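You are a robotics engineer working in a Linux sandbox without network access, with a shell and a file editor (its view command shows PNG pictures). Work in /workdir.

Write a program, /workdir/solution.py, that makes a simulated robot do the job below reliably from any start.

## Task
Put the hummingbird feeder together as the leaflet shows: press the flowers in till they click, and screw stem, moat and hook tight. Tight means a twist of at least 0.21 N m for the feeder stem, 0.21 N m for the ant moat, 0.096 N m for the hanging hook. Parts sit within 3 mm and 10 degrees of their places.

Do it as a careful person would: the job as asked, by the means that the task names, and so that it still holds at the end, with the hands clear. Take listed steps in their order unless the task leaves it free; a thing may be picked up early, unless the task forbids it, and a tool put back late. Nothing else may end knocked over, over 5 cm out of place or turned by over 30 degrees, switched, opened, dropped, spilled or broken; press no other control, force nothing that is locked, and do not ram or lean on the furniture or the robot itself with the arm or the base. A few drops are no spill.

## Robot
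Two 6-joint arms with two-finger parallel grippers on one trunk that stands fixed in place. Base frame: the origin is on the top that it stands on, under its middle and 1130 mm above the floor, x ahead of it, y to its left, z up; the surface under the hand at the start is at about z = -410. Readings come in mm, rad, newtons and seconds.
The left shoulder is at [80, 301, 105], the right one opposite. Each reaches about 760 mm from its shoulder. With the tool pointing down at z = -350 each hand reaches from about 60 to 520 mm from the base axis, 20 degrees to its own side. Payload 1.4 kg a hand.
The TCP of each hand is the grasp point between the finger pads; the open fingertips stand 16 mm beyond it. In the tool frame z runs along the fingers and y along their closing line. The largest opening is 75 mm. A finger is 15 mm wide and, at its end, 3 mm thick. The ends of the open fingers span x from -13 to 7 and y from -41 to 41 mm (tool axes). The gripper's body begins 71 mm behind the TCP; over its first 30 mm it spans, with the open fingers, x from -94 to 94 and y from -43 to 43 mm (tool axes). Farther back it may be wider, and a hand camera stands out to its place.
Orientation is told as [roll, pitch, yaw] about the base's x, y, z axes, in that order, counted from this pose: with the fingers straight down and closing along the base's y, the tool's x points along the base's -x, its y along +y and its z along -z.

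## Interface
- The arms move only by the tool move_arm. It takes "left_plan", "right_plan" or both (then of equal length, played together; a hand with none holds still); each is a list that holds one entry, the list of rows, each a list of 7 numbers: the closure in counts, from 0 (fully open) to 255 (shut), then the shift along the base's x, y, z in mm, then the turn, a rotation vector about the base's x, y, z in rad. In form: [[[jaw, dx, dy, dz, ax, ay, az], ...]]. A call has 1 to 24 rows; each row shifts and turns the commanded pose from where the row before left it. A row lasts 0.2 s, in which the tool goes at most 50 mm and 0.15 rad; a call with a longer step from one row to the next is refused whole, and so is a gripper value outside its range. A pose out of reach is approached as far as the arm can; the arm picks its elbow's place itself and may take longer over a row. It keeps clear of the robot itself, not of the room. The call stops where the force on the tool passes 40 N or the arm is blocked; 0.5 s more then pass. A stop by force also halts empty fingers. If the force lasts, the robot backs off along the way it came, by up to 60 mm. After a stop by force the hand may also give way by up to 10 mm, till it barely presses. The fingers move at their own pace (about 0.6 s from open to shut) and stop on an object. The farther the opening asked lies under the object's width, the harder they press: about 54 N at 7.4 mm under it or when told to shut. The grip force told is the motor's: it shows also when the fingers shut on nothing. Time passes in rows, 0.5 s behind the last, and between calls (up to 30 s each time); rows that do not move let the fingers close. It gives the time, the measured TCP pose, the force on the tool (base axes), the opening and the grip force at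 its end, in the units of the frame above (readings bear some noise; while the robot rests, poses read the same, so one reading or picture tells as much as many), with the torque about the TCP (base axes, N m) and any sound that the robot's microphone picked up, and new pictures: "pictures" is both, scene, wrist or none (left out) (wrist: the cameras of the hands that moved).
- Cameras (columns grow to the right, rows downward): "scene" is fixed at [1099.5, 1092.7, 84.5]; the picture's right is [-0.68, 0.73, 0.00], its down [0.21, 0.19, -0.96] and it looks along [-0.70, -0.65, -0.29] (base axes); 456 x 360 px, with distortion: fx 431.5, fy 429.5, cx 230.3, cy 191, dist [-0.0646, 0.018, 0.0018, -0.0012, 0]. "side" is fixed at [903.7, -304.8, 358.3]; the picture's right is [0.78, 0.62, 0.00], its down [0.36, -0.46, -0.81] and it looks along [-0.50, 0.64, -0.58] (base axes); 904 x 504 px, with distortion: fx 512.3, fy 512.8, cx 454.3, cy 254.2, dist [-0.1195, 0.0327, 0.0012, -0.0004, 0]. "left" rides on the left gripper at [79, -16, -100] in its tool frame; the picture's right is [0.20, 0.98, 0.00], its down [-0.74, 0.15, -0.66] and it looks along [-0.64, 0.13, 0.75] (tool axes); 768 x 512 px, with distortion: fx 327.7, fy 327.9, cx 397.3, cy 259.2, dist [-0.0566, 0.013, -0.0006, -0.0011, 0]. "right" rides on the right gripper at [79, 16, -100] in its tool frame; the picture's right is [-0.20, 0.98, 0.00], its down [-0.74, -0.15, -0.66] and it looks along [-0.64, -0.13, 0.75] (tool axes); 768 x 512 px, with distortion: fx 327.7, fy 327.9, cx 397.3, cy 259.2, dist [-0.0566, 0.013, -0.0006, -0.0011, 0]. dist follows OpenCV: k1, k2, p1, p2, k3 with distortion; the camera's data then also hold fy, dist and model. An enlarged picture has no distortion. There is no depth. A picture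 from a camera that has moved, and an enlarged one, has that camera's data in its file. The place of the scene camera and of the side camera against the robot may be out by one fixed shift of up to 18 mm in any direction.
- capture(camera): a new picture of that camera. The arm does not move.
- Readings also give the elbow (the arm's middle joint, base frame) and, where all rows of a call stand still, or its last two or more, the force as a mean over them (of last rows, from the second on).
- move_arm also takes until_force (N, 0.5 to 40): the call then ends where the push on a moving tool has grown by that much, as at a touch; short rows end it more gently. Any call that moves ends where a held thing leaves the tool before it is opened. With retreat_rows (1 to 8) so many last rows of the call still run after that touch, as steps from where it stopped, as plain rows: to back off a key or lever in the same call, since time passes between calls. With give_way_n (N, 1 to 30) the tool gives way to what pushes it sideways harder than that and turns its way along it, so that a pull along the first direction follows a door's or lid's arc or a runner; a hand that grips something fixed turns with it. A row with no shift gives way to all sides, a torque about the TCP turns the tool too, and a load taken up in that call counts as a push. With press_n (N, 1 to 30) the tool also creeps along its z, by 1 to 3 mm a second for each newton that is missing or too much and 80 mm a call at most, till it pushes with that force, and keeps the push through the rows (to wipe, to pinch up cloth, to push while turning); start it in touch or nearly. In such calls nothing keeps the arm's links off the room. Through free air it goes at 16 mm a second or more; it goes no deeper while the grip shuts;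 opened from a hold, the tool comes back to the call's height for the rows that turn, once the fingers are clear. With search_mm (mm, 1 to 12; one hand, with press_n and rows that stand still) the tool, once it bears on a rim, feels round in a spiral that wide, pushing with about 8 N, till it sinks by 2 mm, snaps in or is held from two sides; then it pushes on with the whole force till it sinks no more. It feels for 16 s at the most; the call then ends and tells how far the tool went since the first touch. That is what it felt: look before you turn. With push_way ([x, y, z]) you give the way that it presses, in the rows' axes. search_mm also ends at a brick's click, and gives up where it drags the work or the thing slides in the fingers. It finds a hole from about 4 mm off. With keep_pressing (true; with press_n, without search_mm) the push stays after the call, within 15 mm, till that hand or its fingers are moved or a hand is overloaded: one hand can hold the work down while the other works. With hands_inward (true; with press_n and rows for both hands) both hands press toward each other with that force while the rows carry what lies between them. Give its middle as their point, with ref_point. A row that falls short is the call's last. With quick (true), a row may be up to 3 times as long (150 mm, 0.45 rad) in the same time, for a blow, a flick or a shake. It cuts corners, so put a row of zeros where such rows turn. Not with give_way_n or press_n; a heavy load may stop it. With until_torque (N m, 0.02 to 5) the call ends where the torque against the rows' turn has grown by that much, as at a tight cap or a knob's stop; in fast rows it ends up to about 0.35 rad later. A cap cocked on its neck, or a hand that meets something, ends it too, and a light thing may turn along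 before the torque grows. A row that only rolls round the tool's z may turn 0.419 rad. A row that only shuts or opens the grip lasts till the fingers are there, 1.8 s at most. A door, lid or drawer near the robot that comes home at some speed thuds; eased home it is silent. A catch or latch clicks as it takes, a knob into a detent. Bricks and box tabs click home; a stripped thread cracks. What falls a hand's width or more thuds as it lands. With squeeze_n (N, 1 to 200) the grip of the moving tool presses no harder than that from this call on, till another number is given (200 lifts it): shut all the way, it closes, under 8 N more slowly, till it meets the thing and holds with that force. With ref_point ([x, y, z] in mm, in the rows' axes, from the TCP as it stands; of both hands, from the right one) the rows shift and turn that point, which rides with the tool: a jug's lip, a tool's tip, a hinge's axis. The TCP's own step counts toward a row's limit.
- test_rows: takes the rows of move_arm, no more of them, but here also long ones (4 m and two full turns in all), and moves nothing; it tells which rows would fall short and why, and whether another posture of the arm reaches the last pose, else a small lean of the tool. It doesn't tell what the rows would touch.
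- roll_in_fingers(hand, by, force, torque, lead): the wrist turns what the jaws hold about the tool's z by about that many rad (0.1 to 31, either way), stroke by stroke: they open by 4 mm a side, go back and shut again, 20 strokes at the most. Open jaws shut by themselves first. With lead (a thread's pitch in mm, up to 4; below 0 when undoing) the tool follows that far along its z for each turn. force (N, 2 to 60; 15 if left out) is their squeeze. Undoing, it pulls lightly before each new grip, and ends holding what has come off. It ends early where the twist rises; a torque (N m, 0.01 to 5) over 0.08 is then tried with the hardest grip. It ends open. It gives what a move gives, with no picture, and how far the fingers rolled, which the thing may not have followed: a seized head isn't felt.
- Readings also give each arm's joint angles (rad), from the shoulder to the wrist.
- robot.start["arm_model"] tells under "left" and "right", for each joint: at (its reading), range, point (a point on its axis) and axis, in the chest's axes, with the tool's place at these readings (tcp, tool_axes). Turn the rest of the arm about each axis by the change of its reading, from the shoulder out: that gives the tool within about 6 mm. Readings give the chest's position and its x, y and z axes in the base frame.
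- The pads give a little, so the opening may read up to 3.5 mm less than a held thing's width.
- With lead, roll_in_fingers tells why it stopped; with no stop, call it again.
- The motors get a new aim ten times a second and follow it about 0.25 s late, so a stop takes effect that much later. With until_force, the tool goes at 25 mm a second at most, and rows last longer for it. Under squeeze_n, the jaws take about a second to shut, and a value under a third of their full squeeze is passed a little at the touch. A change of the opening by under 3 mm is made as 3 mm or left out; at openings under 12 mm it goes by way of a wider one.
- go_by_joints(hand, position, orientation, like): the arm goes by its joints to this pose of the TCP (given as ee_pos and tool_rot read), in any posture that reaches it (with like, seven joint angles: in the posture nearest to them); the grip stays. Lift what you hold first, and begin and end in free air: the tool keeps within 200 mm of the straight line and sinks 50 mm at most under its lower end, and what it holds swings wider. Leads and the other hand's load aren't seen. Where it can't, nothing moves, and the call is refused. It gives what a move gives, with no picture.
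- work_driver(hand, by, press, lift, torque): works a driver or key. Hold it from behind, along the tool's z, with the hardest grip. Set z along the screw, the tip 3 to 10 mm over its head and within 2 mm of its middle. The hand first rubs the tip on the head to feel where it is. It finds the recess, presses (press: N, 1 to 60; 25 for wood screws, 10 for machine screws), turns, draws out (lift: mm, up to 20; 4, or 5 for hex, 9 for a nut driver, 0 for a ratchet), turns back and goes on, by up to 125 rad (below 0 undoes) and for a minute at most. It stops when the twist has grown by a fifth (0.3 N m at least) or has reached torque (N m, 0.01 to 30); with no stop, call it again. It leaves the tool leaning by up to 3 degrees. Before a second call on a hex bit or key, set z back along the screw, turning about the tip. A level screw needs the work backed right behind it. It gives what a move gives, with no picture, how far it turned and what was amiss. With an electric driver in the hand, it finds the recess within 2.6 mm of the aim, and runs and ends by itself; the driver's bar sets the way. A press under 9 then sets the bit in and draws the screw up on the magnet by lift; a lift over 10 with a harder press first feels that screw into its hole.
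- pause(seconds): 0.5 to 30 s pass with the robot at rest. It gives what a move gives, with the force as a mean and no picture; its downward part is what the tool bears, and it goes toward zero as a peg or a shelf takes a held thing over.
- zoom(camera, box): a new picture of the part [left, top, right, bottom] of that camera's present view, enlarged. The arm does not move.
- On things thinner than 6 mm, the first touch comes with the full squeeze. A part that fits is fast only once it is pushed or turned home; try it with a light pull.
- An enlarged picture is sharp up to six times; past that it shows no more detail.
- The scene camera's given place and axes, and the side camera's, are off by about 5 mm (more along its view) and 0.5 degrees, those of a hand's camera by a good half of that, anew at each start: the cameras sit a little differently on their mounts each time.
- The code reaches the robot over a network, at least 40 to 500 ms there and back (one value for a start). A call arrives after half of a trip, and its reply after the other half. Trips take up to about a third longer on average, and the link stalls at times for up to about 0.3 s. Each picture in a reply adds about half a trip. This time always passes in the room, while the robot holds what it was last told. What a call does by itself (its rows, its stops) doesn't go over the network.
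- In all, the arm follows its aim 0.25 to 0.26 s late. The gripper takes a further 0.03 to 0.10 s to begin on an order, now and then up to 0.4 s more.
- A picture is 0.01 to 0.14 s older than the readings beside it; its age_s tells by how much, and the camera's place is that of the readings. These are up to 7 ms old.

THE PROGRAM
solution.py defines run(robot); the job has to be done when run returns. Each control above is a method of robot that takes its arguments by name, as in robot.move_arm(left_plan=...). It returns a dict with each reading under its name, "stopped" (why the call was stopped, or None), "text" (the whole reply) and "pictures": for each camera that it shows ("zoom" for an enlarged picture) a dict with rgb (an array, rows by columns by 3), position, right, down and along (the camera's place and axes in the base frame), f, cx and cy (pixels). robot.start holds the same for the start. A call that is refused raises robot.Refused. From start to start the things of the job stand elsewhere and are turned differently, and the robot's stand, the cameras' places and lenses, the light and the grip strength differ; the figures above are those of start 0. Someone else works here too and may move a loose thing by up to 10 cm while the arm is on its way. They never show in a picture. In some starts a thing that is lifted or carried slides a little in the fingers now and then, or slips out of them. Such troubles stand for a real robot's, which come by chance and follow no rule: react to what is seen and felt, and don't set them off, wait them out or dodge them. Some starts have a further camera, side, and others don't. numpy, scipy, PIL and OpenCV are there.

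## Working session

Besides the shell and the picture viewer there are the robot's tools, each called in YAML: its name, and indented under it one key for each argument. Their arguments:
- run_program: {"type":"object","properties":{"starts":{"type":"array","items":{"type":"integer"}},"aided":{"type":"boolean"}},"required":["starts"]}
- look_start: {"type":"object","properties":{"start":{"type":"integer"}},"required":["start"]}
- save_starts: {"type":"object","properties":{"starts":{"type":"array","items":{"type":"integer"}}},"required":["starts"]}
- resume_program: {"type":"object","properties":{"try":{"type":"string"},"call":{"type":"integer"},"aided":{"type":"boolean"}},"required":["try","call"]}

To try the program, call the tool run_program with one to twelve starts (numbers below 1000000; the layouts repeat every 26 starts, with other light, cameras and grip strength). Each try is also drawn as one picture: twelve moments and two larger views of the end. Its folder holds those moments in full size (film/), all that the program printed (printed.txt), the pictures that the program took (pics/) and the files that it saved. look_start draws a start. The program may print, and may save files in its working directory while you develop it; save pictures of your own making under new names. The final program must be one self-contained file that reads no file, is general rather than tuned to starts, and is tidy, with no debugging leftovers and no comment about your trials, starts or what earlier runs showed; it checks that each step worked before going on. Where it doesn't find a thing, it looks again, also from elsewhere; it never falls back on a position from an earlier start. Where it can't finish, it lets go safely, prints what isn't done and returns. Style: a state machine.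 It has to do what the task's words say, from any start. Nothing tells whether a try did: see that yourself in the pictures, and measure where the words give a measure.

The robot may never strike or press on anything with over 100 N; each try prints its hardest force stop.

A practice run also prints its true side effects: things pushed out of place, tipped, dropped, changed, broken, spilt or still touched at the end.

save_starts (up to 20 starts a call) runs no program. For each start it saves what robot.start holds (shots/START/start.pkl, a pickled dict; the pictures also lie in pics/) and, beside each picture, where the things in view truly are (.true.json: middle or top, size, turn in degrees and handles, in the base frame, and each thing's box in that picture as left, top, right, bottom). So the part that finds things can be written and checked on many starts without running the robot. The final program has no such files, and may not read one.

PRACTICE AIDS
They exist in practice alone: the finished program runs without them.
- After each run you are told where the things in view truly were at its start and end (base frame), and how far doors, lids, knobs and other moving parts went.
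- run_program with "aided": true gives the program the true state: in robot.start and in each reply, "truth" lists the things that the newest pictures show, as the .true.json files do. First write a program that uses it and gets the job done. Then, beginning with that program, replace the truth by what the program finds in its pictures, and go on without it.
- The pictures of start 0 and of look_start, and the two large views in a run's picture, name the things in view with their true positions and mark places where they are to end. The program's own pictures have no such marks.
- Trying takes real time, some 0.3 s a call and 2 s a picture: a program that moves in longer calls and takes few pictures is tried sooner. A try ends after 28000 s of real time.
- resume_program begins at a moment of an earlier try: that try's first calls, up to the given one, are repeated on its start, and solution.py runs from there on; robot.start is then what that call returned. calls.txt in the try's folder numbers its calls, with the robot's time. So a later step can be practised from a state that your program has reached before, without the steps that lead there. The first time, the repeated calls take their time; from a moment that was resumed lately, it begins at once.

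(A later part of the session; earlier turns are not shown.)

run_program:
  starts: [352,353,354,355,356,357,358,359,360,361,362,363]
  aided: true

```text
start 352: the program ran to its end; ended at 2131 s after 1119 calls; force stops 0; side effects: none; picture: runs/035_start352/film.png
truly, at the start (base frame, mm): nectar dish middle [343.0, 363.0, -379.0], turned 76.0 degrees; perch ring middle [275.0, 43.0, -404.0], turned 83.0 degrees; insect guard middle [474.0, 121.0, -402.0], turned 91.0 degrees; feeder cover middle [293.0, 535.0, -398.0], turned 94.0 degrees; sun shade middle [365.0, 710.0, -393.0], turned 80.0 degrees; flower port middle [483.0, 501.0, -394.0], turned 103.0 degrees; flower port middle [475.0, 536.0, -394.0], turned 103.0 degrees; flower port middle [467.0, 571.0, -394.0], turned 103.0 degrees; flower port middle [444.0, 492.0, -394.0], turned 103.0 degrees; flower port middle [436.0, 527.0, -394.0], turned 103.0 degrees; flower port middle [428.0, 562.0, -394.0], turned 103.0 degrees; feeder stem middle [365.0, 246.0, -361.0], turned 122.0 degrees; ant moat middle [439.0, -29.0, -390.0], turned 86.0 degrees; hanging hook middle [533.0, 392.0, -381.0], turned 124.0 degrees
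truly, at the end (base frame, mm): nectar dish middle [360.0, 362.0, -379.0], turned 65.0 degrees; perch ring middle [361.0, 362.0, -386.0], turned 78.0 degrees; insect guard middle [360.0, 362.0, -392.0], turned -140.0 degrees; feeder cover middle [361.0, 362.0, -370.0], turned 51.0 degrees; sun shade middle [361.0, 363.0, -288.0], turned 27.0 degrees; flower port middle [336.0, 331.0, -370.0], turned -33.0 degrees; flower port middle [321.0, 368.0, -370.0], turned 55.0 degrees; flower port middle [347.0, 399.0, -370.0], turned 63.0 degrees; flower port middle [386.0, 393.0, -370.0], turned 110.0 degrees; flower port middle [400.0, 356.0, -370.0], turned 126.0 degrees; flower port middle [375.0, 325.0, -370.0], turned 18.0 degrees; feeder stem middle [360.0, 362.0, -310.0], turned 117.0 degrees; ant moat middle [360.0, 362.0, -252.0], turned 112.0 degrees; hanging hook middle [360.0, 362.0, -213.0], turned -179.0 degrees; leaflet middle [66.0, 414.0, -277.0], turned 91.0 degrees
The feeder is put together.

start 353: the program ran to its end; ended at 1352 s after 706 calls; force stops 0; side effects: none; picture: runs/035_start353/film.png
truly, at the start (base frame, mm): nectar dish middle [341.0, 325.0, -379.0], turned 108.0 degrees; perch ring middle [306.0, 98.0, -404.0], turned 78.0 degrees; insect guard middle [495.0, 154.0, -402.0], turned 91.0 degrees; feeder cover middle [314.0, 493.0, -398.0], turned 85.0 degrees; sun shade middle [320.0, 730.0, -393.0], turned 99.0 degrees; flower port middle [467.0, 462.0, -394.0], turned 84.0 degrees; flower port middle [471.0, 497.0, -394.0], turned 84.0 degrees; flower port middle [475.0, 533.0, -394.0], turned 84.0 degrees; flower port middle [427.0, 466.0, -394.0], turned 84.0 degrees; flower port middle [431.0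, 502.0, -394.0], turned 84.0 degrees; flower port middle [435.0, 538.0, -394.0], turned 84.0 degrees; feeder stem middle [550.0, 372.0, -361.0], turned 73.0 degrees; ant moat middle [469.0, 28.0, -390.0], turned 94.0 degrees; hanging hook middle [473.0, 372.0, -381.0], turned 85.0 degrees
truly, at the end (base frame, mm): nectar dish middle [382.0, 245.0, -379.0], turned 107.0 degrees; perch ring middle [382.0, 245.0, -386.0], turned 120.0 degrees; insect guard middle [382.0, 245.0, -392.0], turned 114.0 degrees; feeder cover middle [382.0, 244.0, -370.0], turned 51.0 degrees; sun shade middle [320.0, 730.0, -393.0], turned 99.0 degrees; flower port middle [342.0, 251.0, -370.0], turned 60.0 degrees; flower port middle [357.0, 213.0, -370.0], turned 83.0 degrees; flower port middle [75.0, 645.0, -398.0], turned -8.0 degrees; flower port middle [421.0, 238.0, -370.0], turned 57.0 degrees; flower port middle [407.0, 276.0, -370.0], turned 78.0 degrees; flower port middle [368.0, 282.0, -370.0], turned 66.0 degrees; feeder stem middle [550.0, 372.0, -361.0], turned 73.0 degrees; ant moat middle [469.0, 28.0, -390.0], turned 94.0 degrees; hanging hook middle [473.0, 372.0, -381.0], turned 85.0 degrees; flower holder middle [441.0, 496.0, -403.0], turned 83.0 degrees; leaflet middle [60.0, 355.0, -277.0], turned 95.0 degrees
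Not done: flower, stem, shade, moat, hook (the flower is not in sight).

start 354: the program ran to its end; ended at 2024 s after 1089 calls; force stops 0; side effects: none; picture: runs/035_start354/film.png
truly, at the start (base frame, mm): nectar dish middle [320.0, 356.0, -379.0], turned 55.0 degrees; perch ring middle [252.0, 56.0, -404.0], turned 102.0 degrees; insect guard middle [486.0, 143.0, -402.0], turned 82.0 degrees; feeder cover middle [312.0, 540.0, -398.0], turned 90.0 degrees; sun shade middle [451.0, 706.0, -393.0], turned 104.0 degrees; flower port middle [454.0, 509.0, -394.0], turned 88.0 degrees; flower port middle [455.0, 545.0, -394.0], turned 88.0 degrees; flower port middle [456.0, 581.0, -394.0], turned 88.0 degrees; flower port middle [414.0, 510.0, -394.0], turned 88.0 degrees; flower port middle [415.0, 546.0, -394.0], turned 88.0 degrees; flower port middle [416.0, 582.0, -394.0], turned 88.0 degrees; feeder stem middle [474.0, 279.0, -361.0], turned 94.0 degrees; ant moat middle [435.0, 18.0, -390.0], turned 80.0 degrees; hanging hook middle [526.0, 370.0, -381.0], turned 124.0 degrees
truly, at the end (base frame, mm): nectar dish middle [323.0, 359.0, -379.0], turned 42.0 degrees; perch ring middle [322.0, 360.0, -386.0], turned -160.0 degrees; insect guard middle [322.0, 359.0, -392.0], turned 102.0 degrees; feeder cover middle [323.0, 359.0, -370.0], turned 43.0 degrees; sun shade middle [322.0, 359.0, -288.0], turned 79.0 degrees; flower port middle [352.0, 386.0, -370.0], turned 90.0 degrees; flower port middle [313.0, 398.0, -370.0], turned 25.0 degrees; flower port middle [284.0, 370.0, -370.0], turned 56.0 degrees; flower port middle [293.0, 332.0, -370.0], turned -169.0 degrees; flower port middle [361.0, 347.0, -370.0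], turned 13.0 degrees; flower port middle [332.0, 320.0, -370.0], turned 21.0 degrees; feeder stem middle [323.0, 359.0, -310.0], turned 81.0 degrees; ant moat middle [323.0, 359.0, -252.0], turned -155.0 degrees; hanging hook middle [322.0, 359.0, -213.0], turned -177.0 degrees; leaflet middle [76.0, 407.0, -277.0], turned 88.0 degrees
The feeder is put together.

start 355: the program ran to its end; ended at 1274 s after 748 calls; force stops 0; side effects: none; picture: runs/035_start355/film.png
truly, at the start (base frame, mm): nectar dish middle [314.0, 346.0, -379.0], turned 71.0 degrees; perch ring middle [289.0, 121.0, -404.0], turned 65.0 degrees; insect guard middle [514.0, 146.0, -402.0], turned 96.0 degrees; feeder cover middle [311.0, 517.0, -398.0], turned 91.0 degrees; sun shade middle [312.0, 734.0, -393.0], turned 68.0 degrees; flower port middle [456.0, 505.0, -394.0], turned 77.0 degrees; flower port middle [464.0, 540.0, -394.0], turned 77.0 degrees; flower port middle [472.0, 575.0, -394.0], turned 77.0 degrees; flower port middle [417.0, 514.0, -394.0], turned 77.0 degrees; flower port middle [425.0, 549.0, -394.0], turned 77.0 degrees; flower port middle [433.0, 584.0, -394.0], turned 77.0 degrees; feeder stem middle [472.0, 257.0, -361.0], turned 92.0 degrees; ant moat middle [455.0, 13.0, -390.0], turned 77.0 degrees; hanging hook middle [442.0, 360.0, -381.0], turned 109.0 degrees
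truly, at the end (base frame, mm): nectar dish middle [310.0, 347.0, -379.0], turned 68.0 degrees; perch ring middle [309.0, 347.0, -386.0], turned 103.0 degrees; insect guard middle [310.0, 348.0, -392.0], turned -134.0 degrees; feeder cover middle [310.0, 347.0, -370.0], turned 52.0 degrees; sun shade middle [264.0, 815.0, -393.0], turned 71.0 degrees; flower port middle [295.0, 384.0, -370.0], turned 66.0 degrees; flower port middle [286.0, 316.0, -370.0], turned 37.0 degrees; flower port middle [271.0, 353.0, -370.0], turned 54.0 degrees; flower port middle [325.0, 310.0, -370.0], turned 29.0 degrees; flower port middle [350.0, 342.0, -370.0], turned 59.0 degrees; flower port middle [335.0, 379.0, -370.0], turned 65.0 degrees; feeder stem middle [310.0, 347.0, -309.0], turned 97.0 degrees; ant moat middle [455.0, 13.0, -390.0], turned 77.0 degrees; hanging hook middle [442.0, 360.0, -381.0], turned 109.0 degrees; flower holder middle [432.0, 537.0, -403.0], turned 76.0 degrees; leaflet middle [65.0, 483.0, -277.0], turned 81.0 degrees
Not done: shade, moat, hook (the hand cannot get at the shade).

start 356: the program ran to its end; ended at 1986 s after 1071 calls; force stops 0; side effects: none; picture: runs/035_start356/film.png
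truly, at the start (base frame, mm): nectar dish middle [337.0, 355.0, -379.0], turned 93.0 degrees; perch ring middle [313.0, 164.0, -404.0], turned 90.0 degrees; insect guard middle [492.0, 217.0, -402.0], turned 85.0 degrees; feeder cover middle [346.0, 527.0, -398.0], turned 75.0 degrees; sun shade middle [344.0, 746.0, -393.0], turned 126.0 degrees; flower port middle [502.0, 449.0, -394.0], turned 65.0 degrees; flower port middle [517.0, 481.0, -394.0], turned 65.0 degrees; flower port middle [532.0, 514.0, -394.0], turned 65.0 degrees; flower port middle [466.0, 466.0, -394.0], turned 65.0 degrees; flower port middle [481.0, 498.0, -394.0], turned 65.0 degrees; flower port middle [496.0, 531.0, -394.0], turned 65.0 degrees; feeder stem middle [471.0, 317.0, -361.0], turned 66.0 degrees; ant moat middle [472.0, -13.0, -390.0], turned 88.0 degrees; hanging hook middle [520.0, 319.0, -381.0], turned 94.0 degrees
truly, at the end (base frame, mm): nectar dish middle [342.0, 353.0, -379.0], turned 82.0 degrees; perch ring middle [342.0, 353.0, -386.0], turned 101.0 degrees; insect guard middle [342.0, 352.0, -392.0], turned 96.0 degrees; feeder cover middle [342.0, 352.0, -370.0], turned 35.0 degrees; sun shade middle [342.0, 353.0, -288.0], turned 67.0 degrees; flower port middle [338.0, 392.0, -370.0], turned 23.0 degrees; flower port middle [306.0, 369.0, -370.0], turned 19.0 degrees; flower port middle [310.0, 329.0, -370.0], turned 63.0 degrees; flower port middle [379.0, 336.0, -370.0], turned 50.0 degrees; flower port middle [346.0, 313.0, -370.0], turned 71.0 degrees; flower port middle [375.0, 376.0, -370.0], turned 20.0 degrees; feeder stem middle [342.0, 353.0, -310.0], turned 46.0 degrees; ant moat middle [342.0, 353.0, -252.0], turned -177.0 degrees; hanging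 hook middle [342.0, 353.0, -213.0], turned -180.0 degrees; leaflet middle [59.0, 371.0, -277.0], turned 101.0 degrees
The feeder is put together.

start 357: the program ran to its end; ended at 2011 s after 1110 calls; force stops 0; side effects: none; picture: runs/035_start357/film.png
truly, at the start (base frame, mm): nectar dish middle [369.0, 334.0, -379.0], turned 68.0 degrees; perch ring middle [263.0, 118.0, -404.0], turned 94.0 degrees; insect guard middle [496.0, 149.0, -402.0], turned 86.0 degrees; feeder cover middle [303.0, 512.0, -398.0], turned 85.0 degrees; sun shade middle [325.0, 729.0, -393.0], turned 80.0 degrees; flower port middle [466.0, 471.0, -394.0], turned 93.0 degrees; flower port middle [464.0, 507.0, -394.0], turned 93.0 degrees; flower port middle [463.0, 543.0, -394.0], turned 93.0 degrees; flower port middle [426.0, 469.0, -394.0], turned 93.0 degrees; flower port middle [424.0, 505.0, -394.0], turned 93.0 degrees; flower port middle [423.0, 541.0, -394.0], turned 93.0 degrees; feeder stem middle [510.0, 308.0, -361.0], turned 112.0 degrees; ant moat middle [520.0, 31.0, -390.0], turned 121.0 degrees; hanging hook middle [492.0, 405.0, -381.0], turned 99.0 degrees
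truly, at the end (base frame, mm): nectar dish middle [378.0, 338.0, -379.0], turned 58.0 degrees; perch ring middle [378.0, 339.0, -386.0], turned 115.0 degrees; insect guard middle [378.0, 338.0, -392.0], turned 101.0 degrees; feeder cover middle [378.0, 338.0, -370.0], turned 39.0 degrees; sun shade middle [378.0, 338.0, -288.0], turned 17.0 degrees; flower port middle [347.0, 313.0, -370.0], turned 97.0 degrees; flower port middle [340.0, 352.0, -370.0], turned 52.0 degrees; flower port middle [371.0, 378.0, -370.0], turned 58.0 degrees; flower port middle [409.0, 364.0, -370.0], turned 53.0 degrees; flower port middle [415.0, 324.0, -370.0], turned 47.0 degrees; flower port middle [384.0, 299.0, -370.0], turned 15.0 degrees; feeder stem middle [378.0, 338.0, -310.0], turned 92.0 degrees; ant moat middle [378.0, 338.0, -252.0], turned 131.0 degrees; hanging hook middle [378.0, 338.0, -213.0], turned 177.0 degrees; leaflet middle [39.0, 369.0, -277.0], turned 89.0 degrees
The feeder is put together.

start 358: the program ran to its end; ended at 2516 s after 1125 calls; force stops 0; side effects: none; picture: runs/035_start358/film.png
truly, at the start (base frame, mm): nectar dish middle [341.0, 322.0, -379.0], turned 109.0 degrees; perch ring middle [300.0, 115.0, -404.0], turned 99.0 degrees; insect guard middle [497.0, 116.0, -402.0], turned 63.0 degrees; feeder cover middle [272.0, 513.0, -398.0], turned 99.0 degrees; sun shade middle [331.0, 739.0, -393.0], turned 85.0 degrees; flower port middle [461.0, 473.0, -394.0], turned 116.0 degrees; flower port middle [446.0, 506.0, -394.0], turned 116.0 degrees; flower port middle [430.0, 538.0, -394.0], turned 116.0 degrees; flower port middle [425.0, 456.0, -394.0], turned 116.0 degrees; flower port middle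 [410.0, 489.0, -394.0], turned 116.0 degrees; flower port middle [394.0, 521.0, -394.0], turned 116.0 degrees; feeder stem middle [518.0, 322.0, -361.0], turned 90.0 degrees; ant moat middle [462.0, -16.0, -390.0], turned 114.0 degrees; hanging hook middle [467.0, 371.0, -381.0], turned 66.0 degrees
truly, at the end (base frame, mm): nectar dish middle [352.0, 331.0, -379.0], turned 99.0 degrees; perch ring middle [352.0, 332.0, -386.0], turned 74.0 degrees; insect guard middle [352.0, 331.0, -392.0], turned 78.0 degrees; feeder cover middle [352.0, 332.0, -370.0], turned 47.0 degrees; sun shade middle [352.0, 331.0, -288.0], turned 23.0 degrees; flower port middle [313.0, 340.0, -370.0], turned 84.0 degrees; flower port middle [340.0, 370.0, -370.0], turned 125.0 degrees; flower port middle [379.0, 361.0, -370.0], turned 140.0 degrees; flower port middle [391.0, 323.0, -370.0], turned 80.0 degrees; flower port middle [364.0, 294.0, -370.0], turned 83.0 degrees; flower port middle [325.0, 302.0, -370.0], turned -37.0 degrees; feeder stem middle [352.0, 331.0, -310.0], turned 69.0 degrees; ant moat middle [352.0, 331.0, -252.0], turned 133.0 degrees; hanging hook middle [352.0, 331.0, -213.0], turned -6.0 degrees; leaflet middle [64.0, 328.0, -277.0], turned 93.0 degrees
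The feeder is put together.

start 359: the program ran to its end; ended at 748 s after 382 calls; force stops 0; side effects: none; picture: runs/035_start359/film.png
truly, at the start (base frame, mm): nectar dish middle [345.0, 356.0, -379.0], turned 64.0 degrees; perch ring middle [315.0, 130.0, -404.0], turned 93.0 degrees; insect guard middle [506.0, 145.0, -402.0], turned 100.0 degrees; feeder cover middle [260.0, 551.0, -398.0], turned 88.0 degrees; sun shade middle [393.0, 725.0, -393.0], turned 69.0 degrees; flower port middle [490.0, 490.0, -394.0], turned 73.0 degrees; flower port middle [500.0, 525.0, -394.0], turned 73.0 degrees; flower port middle [511.0, 559.0, -394.0], turned 73.0 degrees; flower port middle [452.0, 502.0, -394.0], turned 73.0 degrees; flower port middle [462.0, 536.0, -394.0], turned 73.0 degrees; flower port middle [473.0, 571.0, -394.0], turned 73.0 degrees; feeder stem middle [545.0, 272.0, -361.0], turned 92.0 degrees; ant moat middle [356.0, -25.0, -390.0], turned 52.0 degrees; hanging hook middle [547.0, 320.0, -381.0], turned 107.0 degrees
truly, at the end (base frame, mm): nectar dish middle [345.0, 356.0, -379.0], turned 64.0 degrees; perch ring middle [278.0, 222.0, -395.0], turned 121.0 degrees; insect guard middle [506.0, 145.0, -402.0], turned 100.0 degrees; feeder cover middle [260.0, 551.0, -398.0], turned 88.0 degrees; sun shade middle [393.0, 725.0, -393.0], turned 69.0 degrees; flower port middle [490.0, 490.0, -394.0], turned 73.0 degrees; flower port middle [500.0, 525.0, -394.0], turned 73.0 degrees; flower port middle [511.0, 559.0, -394.0], turned 73.0 degrees; flower port middle [452.0, 502.0, -394.0], turned 73.0 degrees; flower port middle [462.0, 536.0, -394.0], turned 73.0 degrees; flower port middle [473.0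, 571.0, -394.0], turned 73.0 degrees; feeder stem middle [545.0, 272.0, -361.0], turned 92.0 degrees; ant moat middle [356.0, -25.0, -390.0], turned 52.0 degrees; hanging hook middle [547.0, 320.0, -381.0], turned 107.0 degrees; leaflet middle [46.0, 461.0, -277.0], turned 84.0 degrees; flower holder middle [481.0, 530.0, -403.0], turned 73.0 degrees
Not done: ring, guard, cover, flower, flower, flower, flower, flower, flower, stem, shade, moat, hook (the ring is not where it was).

start 360: the program ran to its end; ended at 2096 s after 1147 calls; force stops 0; side effects: none; picture: runs/035_start360/film.png
truly, at the start (base frame, mm): nectar dish middle [382.0, 335.0, -379.0], turned 107.0 degrees; perch ring middle [311.0, 39.0, -404.0], turned 89.0 degrees; insect guard middle [483.0, 153.0, -402.0], turned 98.0 degrees; feeder cover middle [288.0, 533.0, -398.0], turned 84.0 degrees; sun shade middle [310.0, 727.0, -393.0], turned 126.0 degrees; flower port middle [517.0, 469.0, -394.0], turned 102.0 degrees; flower port middle [510.0, 505.0, -394.0], turned 102.0 degrees; flower port middle [502.0, 540.0, -394.0], turned 102.0 degrees; flower port middle [478.0, 461.0, -394.0], turned 102.0 degrees; flower port middle [470.0, 496.0, -394.0], turned 102.0 degrees; flower port middle [463.0, 532.0, -394.0], turned 102.0 degrees; feeder stem middle [549.0, 366.0, -361.0], turned 60.0 degrees; ant moat middle [459.0, 16.0, -390.0], turned 112.0 degrees; hanging hook middle [498.0, 306.0, -381.0], turned 120.0 degrees
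truly, at the end (base frame, mm): nectar dish middle [381.0, 346.0, -379.0], turned 96.0 degrees; perch ring middle [381.0, 345.0, -386.0], turned 134.0 degrees; insect guard middle [381.0, 346.0, -392.0], turned 37.0 degrees; feeder cover middle [381.0, 345.0, -370.0], turned 31.0 degrees; sun shade middle [381.0, 346.0, -288.0], turned 59.0 degrees; flower port middle [347.0, 325.0, -370.0], turned 78.0 degrees; flower port middle [346.0, 365.0, -370.0], turned 122.0 degrees; flower port middle [380.0, 385.0, -370.0], turned 125.0 degrees; flower port middle [415.0, 366.0, -370.0], turned 88.0 degrees; flower port middle [382.0, 305.0, -370.0], turned -16.0 degrees; flower port middle [416.0, 326.0, -370.0], turned 115.0 degrees; feeder stem middle [381.0, 346.0, -310.0], turned -59.0 degrees; ant moat middle [381.0, 346.0, -252.0], turned 127.0 degrees; hanging hook middle [381.0, 346.0, -213.0], turned -180.0 degrees; leaflet middle [70.0, 367.0, -277.0], turned 88.0 degrees
The feeder is put together.

start 361: the program ran to its end; ended at 2220 s after 1224 calls; force stops 0; side effects: none; picture: runs/035_start361/film.png
truly, at the start (base frame, mm): nectar dish middle [361.0, 351.0, -379.0], turned 108.0 degrees; perch ring middle [302.0, 133.0, -404.0], turned 94.0 degrees; insect guard middle [487.0, 140.0, -402.0], turned 80.0 degrees; feeder cover middle [336.0, 518.0, -398.0], turned 88.0 degrees; sun shade middle [345.0, 738.0, -393.0], turned 78.0 degrees; flower port middle [504.0, 492.0, -394.0], turned 65.0 degrees; flower port middle [519.0, 525.0, -394.0], turned 65.0 degrees; flower port middle [534.0, 557.0, -394.0], turned 65.0 degrees; flower port middle [468.0, 509.0, -394.0], turned 65.0 degrees; flower port middle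 [483.0, 542.0, -394.0], turned 65.0 degrees; flower port middle [498.0, 575.0, -394.0], turned 65.0 degrees; feeder stem middle [504.0, 357.0, -361.0], turned 107.0 degrees; ant moat middle [406.0, -31.0, -390.0], turned 69.0 degrees; hanging hook middle [527.0, 434.0, -381.0], turned 79.0 degrees
truly, at the end (base frame, mm): nectar dish middle [390.0, 351.0, -379.0], turned 108.0 degrees; perch ring middle [391.0, 351.0, -386.0], turned 153.0 degrees; insect guard middle [390.0, 350.0, -392.0], turned 108.0 degrees; feeder cover middle [391.0, 351.0, -370.0], turned 59.0 degrees; sun shade middle [390.0, 351.0, -288.0], turned 1.0 degrees; flower port middle [351.0, 351.0, -370.0], turned 58.0 degrees; flower port middle [370.0, 316.0, -370.0], turned 50.0 degrees; flower port middle [410.0, 316.0, -370.0], turned 56.0 degrees; flower port middle [431.0, 350.0, -370.0], turned 22.0 degrees; flower port middle [411.0, 385.0, -370.0], turned 82.0 degrees; flower port middle [371.0, 386.0, -370.0], turned 69.0 degrees; feeder stem middle [390.0, 351.0, -310.0], turned 10.0 degrees; ant moat middle [390.0, 351.0, -252.0], turned 89.0 degrees; hanging hook middle [391.0, 351.0, -213.0], turned 0.0 degrees; leaflet middle [64.0, 293.0, -277.0], turned 98.0 degrees
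The feeder is put together.

start 362: the program ran to its end; ended at 1888 s after 1020 calls; force stops 0; side effects: none; picture: runs/035_start362/film.png
truly, at the start (base frame, mm): nectar dish middle [333.0, 301.0, -379.0], turned 93.0 degrees; perch ring middle [277.0, 100.0, -404.0], turned 90.0 degrees; insect guard middle [492.0, 137.0, -402.0], turned 116.0 degrees; feeder cover middle [265.0, 483.0, -398.0], turned 112.0 degrees; sun shade middle [353.0, 686.0, -393.0], turned 82.0 degrees; flower port middle [450.0, 456.0, -394.0], turned 78.0 degrees; flower port middle [458.0, 491.0, -394.0], turned 78.0 degrees; flower port middle [466.0, 526.0, -394.0], turned 78.0 degrees; flower port middle [411.0, 464.0, -394.0], turned 78.0 degrees; flower port middle [419.0, 499.0, -394.0], turned 78.0 degrees; flower port middle [427.0, 535.0, -394.0], turned 78.0 degrees; feeder stem middle [550.0, 261.0, -361.0], turned 106.0 degrees; ant moat middle [452.0, 22.0, -390.0], turned 104.0 degrees; hanging hook middle [543.0, 374.0, -381.0], turned 111.0 degrees
truly, at the end (base frame, mm): nectar dish middle [341.0, 302.0, -379.0], turned 82.0 degrees; perch ring middle [341.0, 303.0, -386.0], turned 108.0 degrees; insect guard middle [341.0, 303.0, -392.0], turned -129.0 degrees; feeder cover middle [341.0, 302.0, -370.0], turned 59.0 degrees; sun shade middle [340.0, 302.0, -288.0], turned 119.0 degrees; flower port middle [321.0, 337.0, -370.0], turned 51.0 degrees; flower port middle [301.0, 303.0, -370.0], turned 5.0 degrees; flower port middle [320.0, 268.0, -370.0], turned 36.0 degrees; flower port middle [360.0, 268.0, -370.0], turned 22.0 degrees; flower port middle [381.0, 302.0, -370.0], turned 30.0 degrees; flower port middle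 [361.0, 337.0, -370.0], turned 36.0 degrees; feeder stem middle [341.0, 302.0, -310.0], turned -21.0 degrees; ant moat middle [341.0, 302.0, -252.0], turned 115.0 degrees; hanging hook middle [341.0, 302.0, -213.0], turned 157.0 degrees; leaflet middle [51.0, 370.0, -277.0], turned 88.0 degrees
The feeder is put together.

start 363: the program ran to its end; ended at 1973 s after 1025 calls; force stops 0; side effects: none; picture: runs/035_start363/film.png
truly, at the start (base frame, mm): nectar dish middle [320.0, 328.0, -379.0], turned 69.0 degrees; perch ring middle [288.0, 55.0, -404.0], turned 95.0 degrees; insect guard middle [507.0, 180.0, -402.0], turned 96.0 degrees; feeder cover middle [287.0, 529.0, -398.0], turned 78.0 degrees; sun shade middle [337.0, 738.0, -393.0], turned 78.0 degrees; flower port middle [474.0, 478.0, -394.0], turned 95.0 degrees; flower port middle [471.0, 514.0, -394.0], turned 95.0 degrees; flower port middle [467.0, 550.0, -394.0], turned 95.0 degrees; flower port middle [434.0, 475.0, -394.0], turned 95.0 degrees; flower port middle [431.0, 510.0, -394.0], turned 95.0 degrees; flower port middle [428.0, 546.0, -394.0], turned 95.0 degrees; feeder stem middle [473.0, 293.0, -361.0], turned 117.0 degrees; ant moat middle [467.0, 35.0, -390.0], turned 59.0 degrees; hanging hook middle [454.0, 398.0, -381.0], turned 93.0 degrees
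truly, at the end (base frame, mm): nectar dish middle [333.0, 335.0, -379.0], turned 59.0 degrees; perch ring middle [333.0, 336.0, -386.0], turned 85.0 degrees; insect guard middle [333.0, 335.0, -392.0], turned 106.0 degrees; feeder cover middle [333.0, 335.0, -370.0], turned 30.0 degrees; sun shade middle [334.0, 335.0, -288.0], turned 17.0 degrees; flower port middle [333.0, 295.0, -370.0], turned 101.0 degrees; flower port middle [299.0, 315.0, -370.0], turned 116.0 degrees; flower port middle [299.0, 355.0, -370.0], turned 54.0 degrees; flower port middle [334.0, 375.0, -370.0], turned 94.0 degrees; flower port middle [368.0, 355.0, -370.0], turned 54.0 degrees; flower port middle [368.0, 315.0, -370.0], turned 45.0 degrees; feeder stem middle [333.0, 335.0, -310.0], turned 99.0 degrees; ant moat middle [333.0, 335.0, -252.0], turned 71.0 degrees; hanging hook middle [333.0, 335.0, -213.0], turned 178.0 degrees; leaflet middle [53.0, 394.0, -277.0], turned 79.0 degrees
The feeder is put together.
```

```bash
cd /workdir/dev; ls; cat nt.sh; ./nt.sh 35_355 | tail -80
```

```text
an32.py
ct.py
d00_dev.py
dd.py
dv.py
dv9.py
dx.py
dy.py
dz.py
e40.py
ed.py
ex1.py
fin.py
final.py
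found24.pkl
hd.py
held_27_173.pkl
held_27_205.pkl
held_28_212.pkl
held_28_215.pkl
held_28_222.pkl
ins.py
looks_27_173.pkl
looks_27_195.pkl
lt.py
lt2.py
mk.sh
nt.sh
old
p10_geom.py
p20_parts.py
p25_steps.py
p30_vision.py
p35_tumbled.py
p40_arm.py
p50_hand.py
p60_survey.py
p70_plan.py
p80_bench.py
p90_job.py
pics.py
prof.py
replay.py
rp.py
sol028.py
sol031.py
sv.py
t1.py
t10.py
t11.py
t12.py
t13.py
t14.py
t15.py
t16.py
t17.py
t18.py
t19.py
t2.py
t20.py
t21.py
t22.py
t23.py
t24.py
t25.py
t26.py
t27.py
t28.py
t29.py
t3.py
t30.py
t31.py
t32.py
t33.py
t34.py
t35.py
t36.py
t37.py
t38.py
t39.py
t4.py
t40.py
t41.py
t42.py
t43.py
t44.py
t45.py
t46.py
t47.py
t48.py
t49.py
t5.py
t50.py
t51.py
t52.py
t53.py
t54.py
t6.pkl
t6.py
t7.py
t8.py
t9.py
tb.py
tl.py
vt.py
#!/bin/bash
# nt.sh RUN_START : notes, squeezed
n=$(printf %03d ${1%_*}); sed -e 's/  */ /g' -e 's/\[ /[/g' -e 's/ \]/]/g' -e 's/ \[\]//g' /workdir/runs/${n}_start${1#*_}/notes.txt | cut -c1-${2:-230}
[616] down [0.33 -0.18 -0.74] [1. 2. -12. 12. 6. 2.] [-1. 1. -1. 1. -1. -1.]
[617] at grasp [0.87 1.27 0.19] T(312 734 z0 y68 t0)
[619] closed 24.60 T(312 734 z0 y68 t0)
[621] held 3 0.95 [0.06 -0.06 -0.04] [-1.05 0.34] T(310 730 z39 y68 t1) [297.57 724.75 39.53]
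[621] == CARRY shade
[622] ! ['heard: thud', 'stopped in row 10 (left hand): the held thing left the tool; the commanded pose is now the measured one']
[622] SETBACK the arm was stopped on its way
[622] == RECOVER shade
[623] LOST T(312 727 z0 y70 t0) [322.18 677.4 213.39]
[625] == CHOOSE shade
[625] == SEEK shade
[637] == CHOOSE shade
[637] == APPROACH shade
[640] down [1.59 0.78 -0.23] [0. 0. 0. 0. 0. 0.] [-1. 1. -1. -1. -1. -1.]
[641] look 80 [-2.13 -0.49 0.23] -0.00 yaw 0.00 tilt 20.00 T(312 727 z0 y70 t0)
[642] down [0.47 0.27 -1.15] [1. 1. 0. -3. 0. 1.] [-1. 1. -1. 1. -1. -1.]
[643] look 25 [-47.85 89.47 -0.97] -0.00 yaw 0.00 tilt 15.00 T(264 815 z0 y71 t0)
[643] SETBACK the hand cannot get at the shade
[643] == RECOVER shade
[647] == CHOOSE shade
[647] == APPROACH shade
[648] SETBACK the hand cannot get at the shade
[648] == RECOVER shade
[652] == CHOOSE shade
[652] == APPROACH shade
[653] SETBACK the hand cannot get at the shade
[653] == RECOVER shade
[657] == CHOOSE shade
[657] == SEEK shade
[669] == CHOOSE shade
[669] == APPROACH shade
[670] SETBACK the hand cannot get at the shade
[670] == RECOVER shade
[673] == CHOOSE shade
[673] == APPROACH shade
[674] SETBACK the hand cannot get at the shade
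[674] == RECOVER shade
[677] == CHOOSE shade
[677] == APPROACH shade
[678] SETBACK the hand cannot get at the shade
[678] == RECOVER shade
[681] == CHOOSE shade
[681] == SEEK shade
[693] == CHOOSE shade
[693] == APPROACH shade
[694] SETBACK the hand cannot get at the shade
[694] == RECOVER shade
[697] == CHOOSE shade
[697] == APPROACH shade
[698] SETBACK the hand cannot get at the shade
[698] == RECOVER shade
[701] == CHOOSE shade
[701] == APPROACH shade
[702] SETBACK the hand cannot get at the shade
[702] == RECOVER shade
[705] == CHOOSE shade
[705] == SEEK shade
[717] == CHOOSE shade
[717] == APPROACH shade
[718] SETBACK the hand cannot get at the shade
[718] == RECOVER shade
[721] == CHOOSE shade
[721] == APPROACH shade
[722] SETBACK the hand cannot get at the shade
[722] == RECOVER shade
[725] == CHOOSE shade
[725] == APPROACH shade
[726] SETBACK the hand cannot get at the shade
[726] == RECOVER shade
[729] == CHOOSE shade
[729] == SEEK shade
[741] == CHOOSE shade
[741] == APPROACH shade
[742] SETBACK the hand cannot get at the shade
[742] == RECOVER shade
[745] == CHOOSE shade
[745] == APPROACH shade
[746] SETBACK the hand cannot get at the shade
[746] == GIVE_UP shade
[748] cpu 132.26 MB 332
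```

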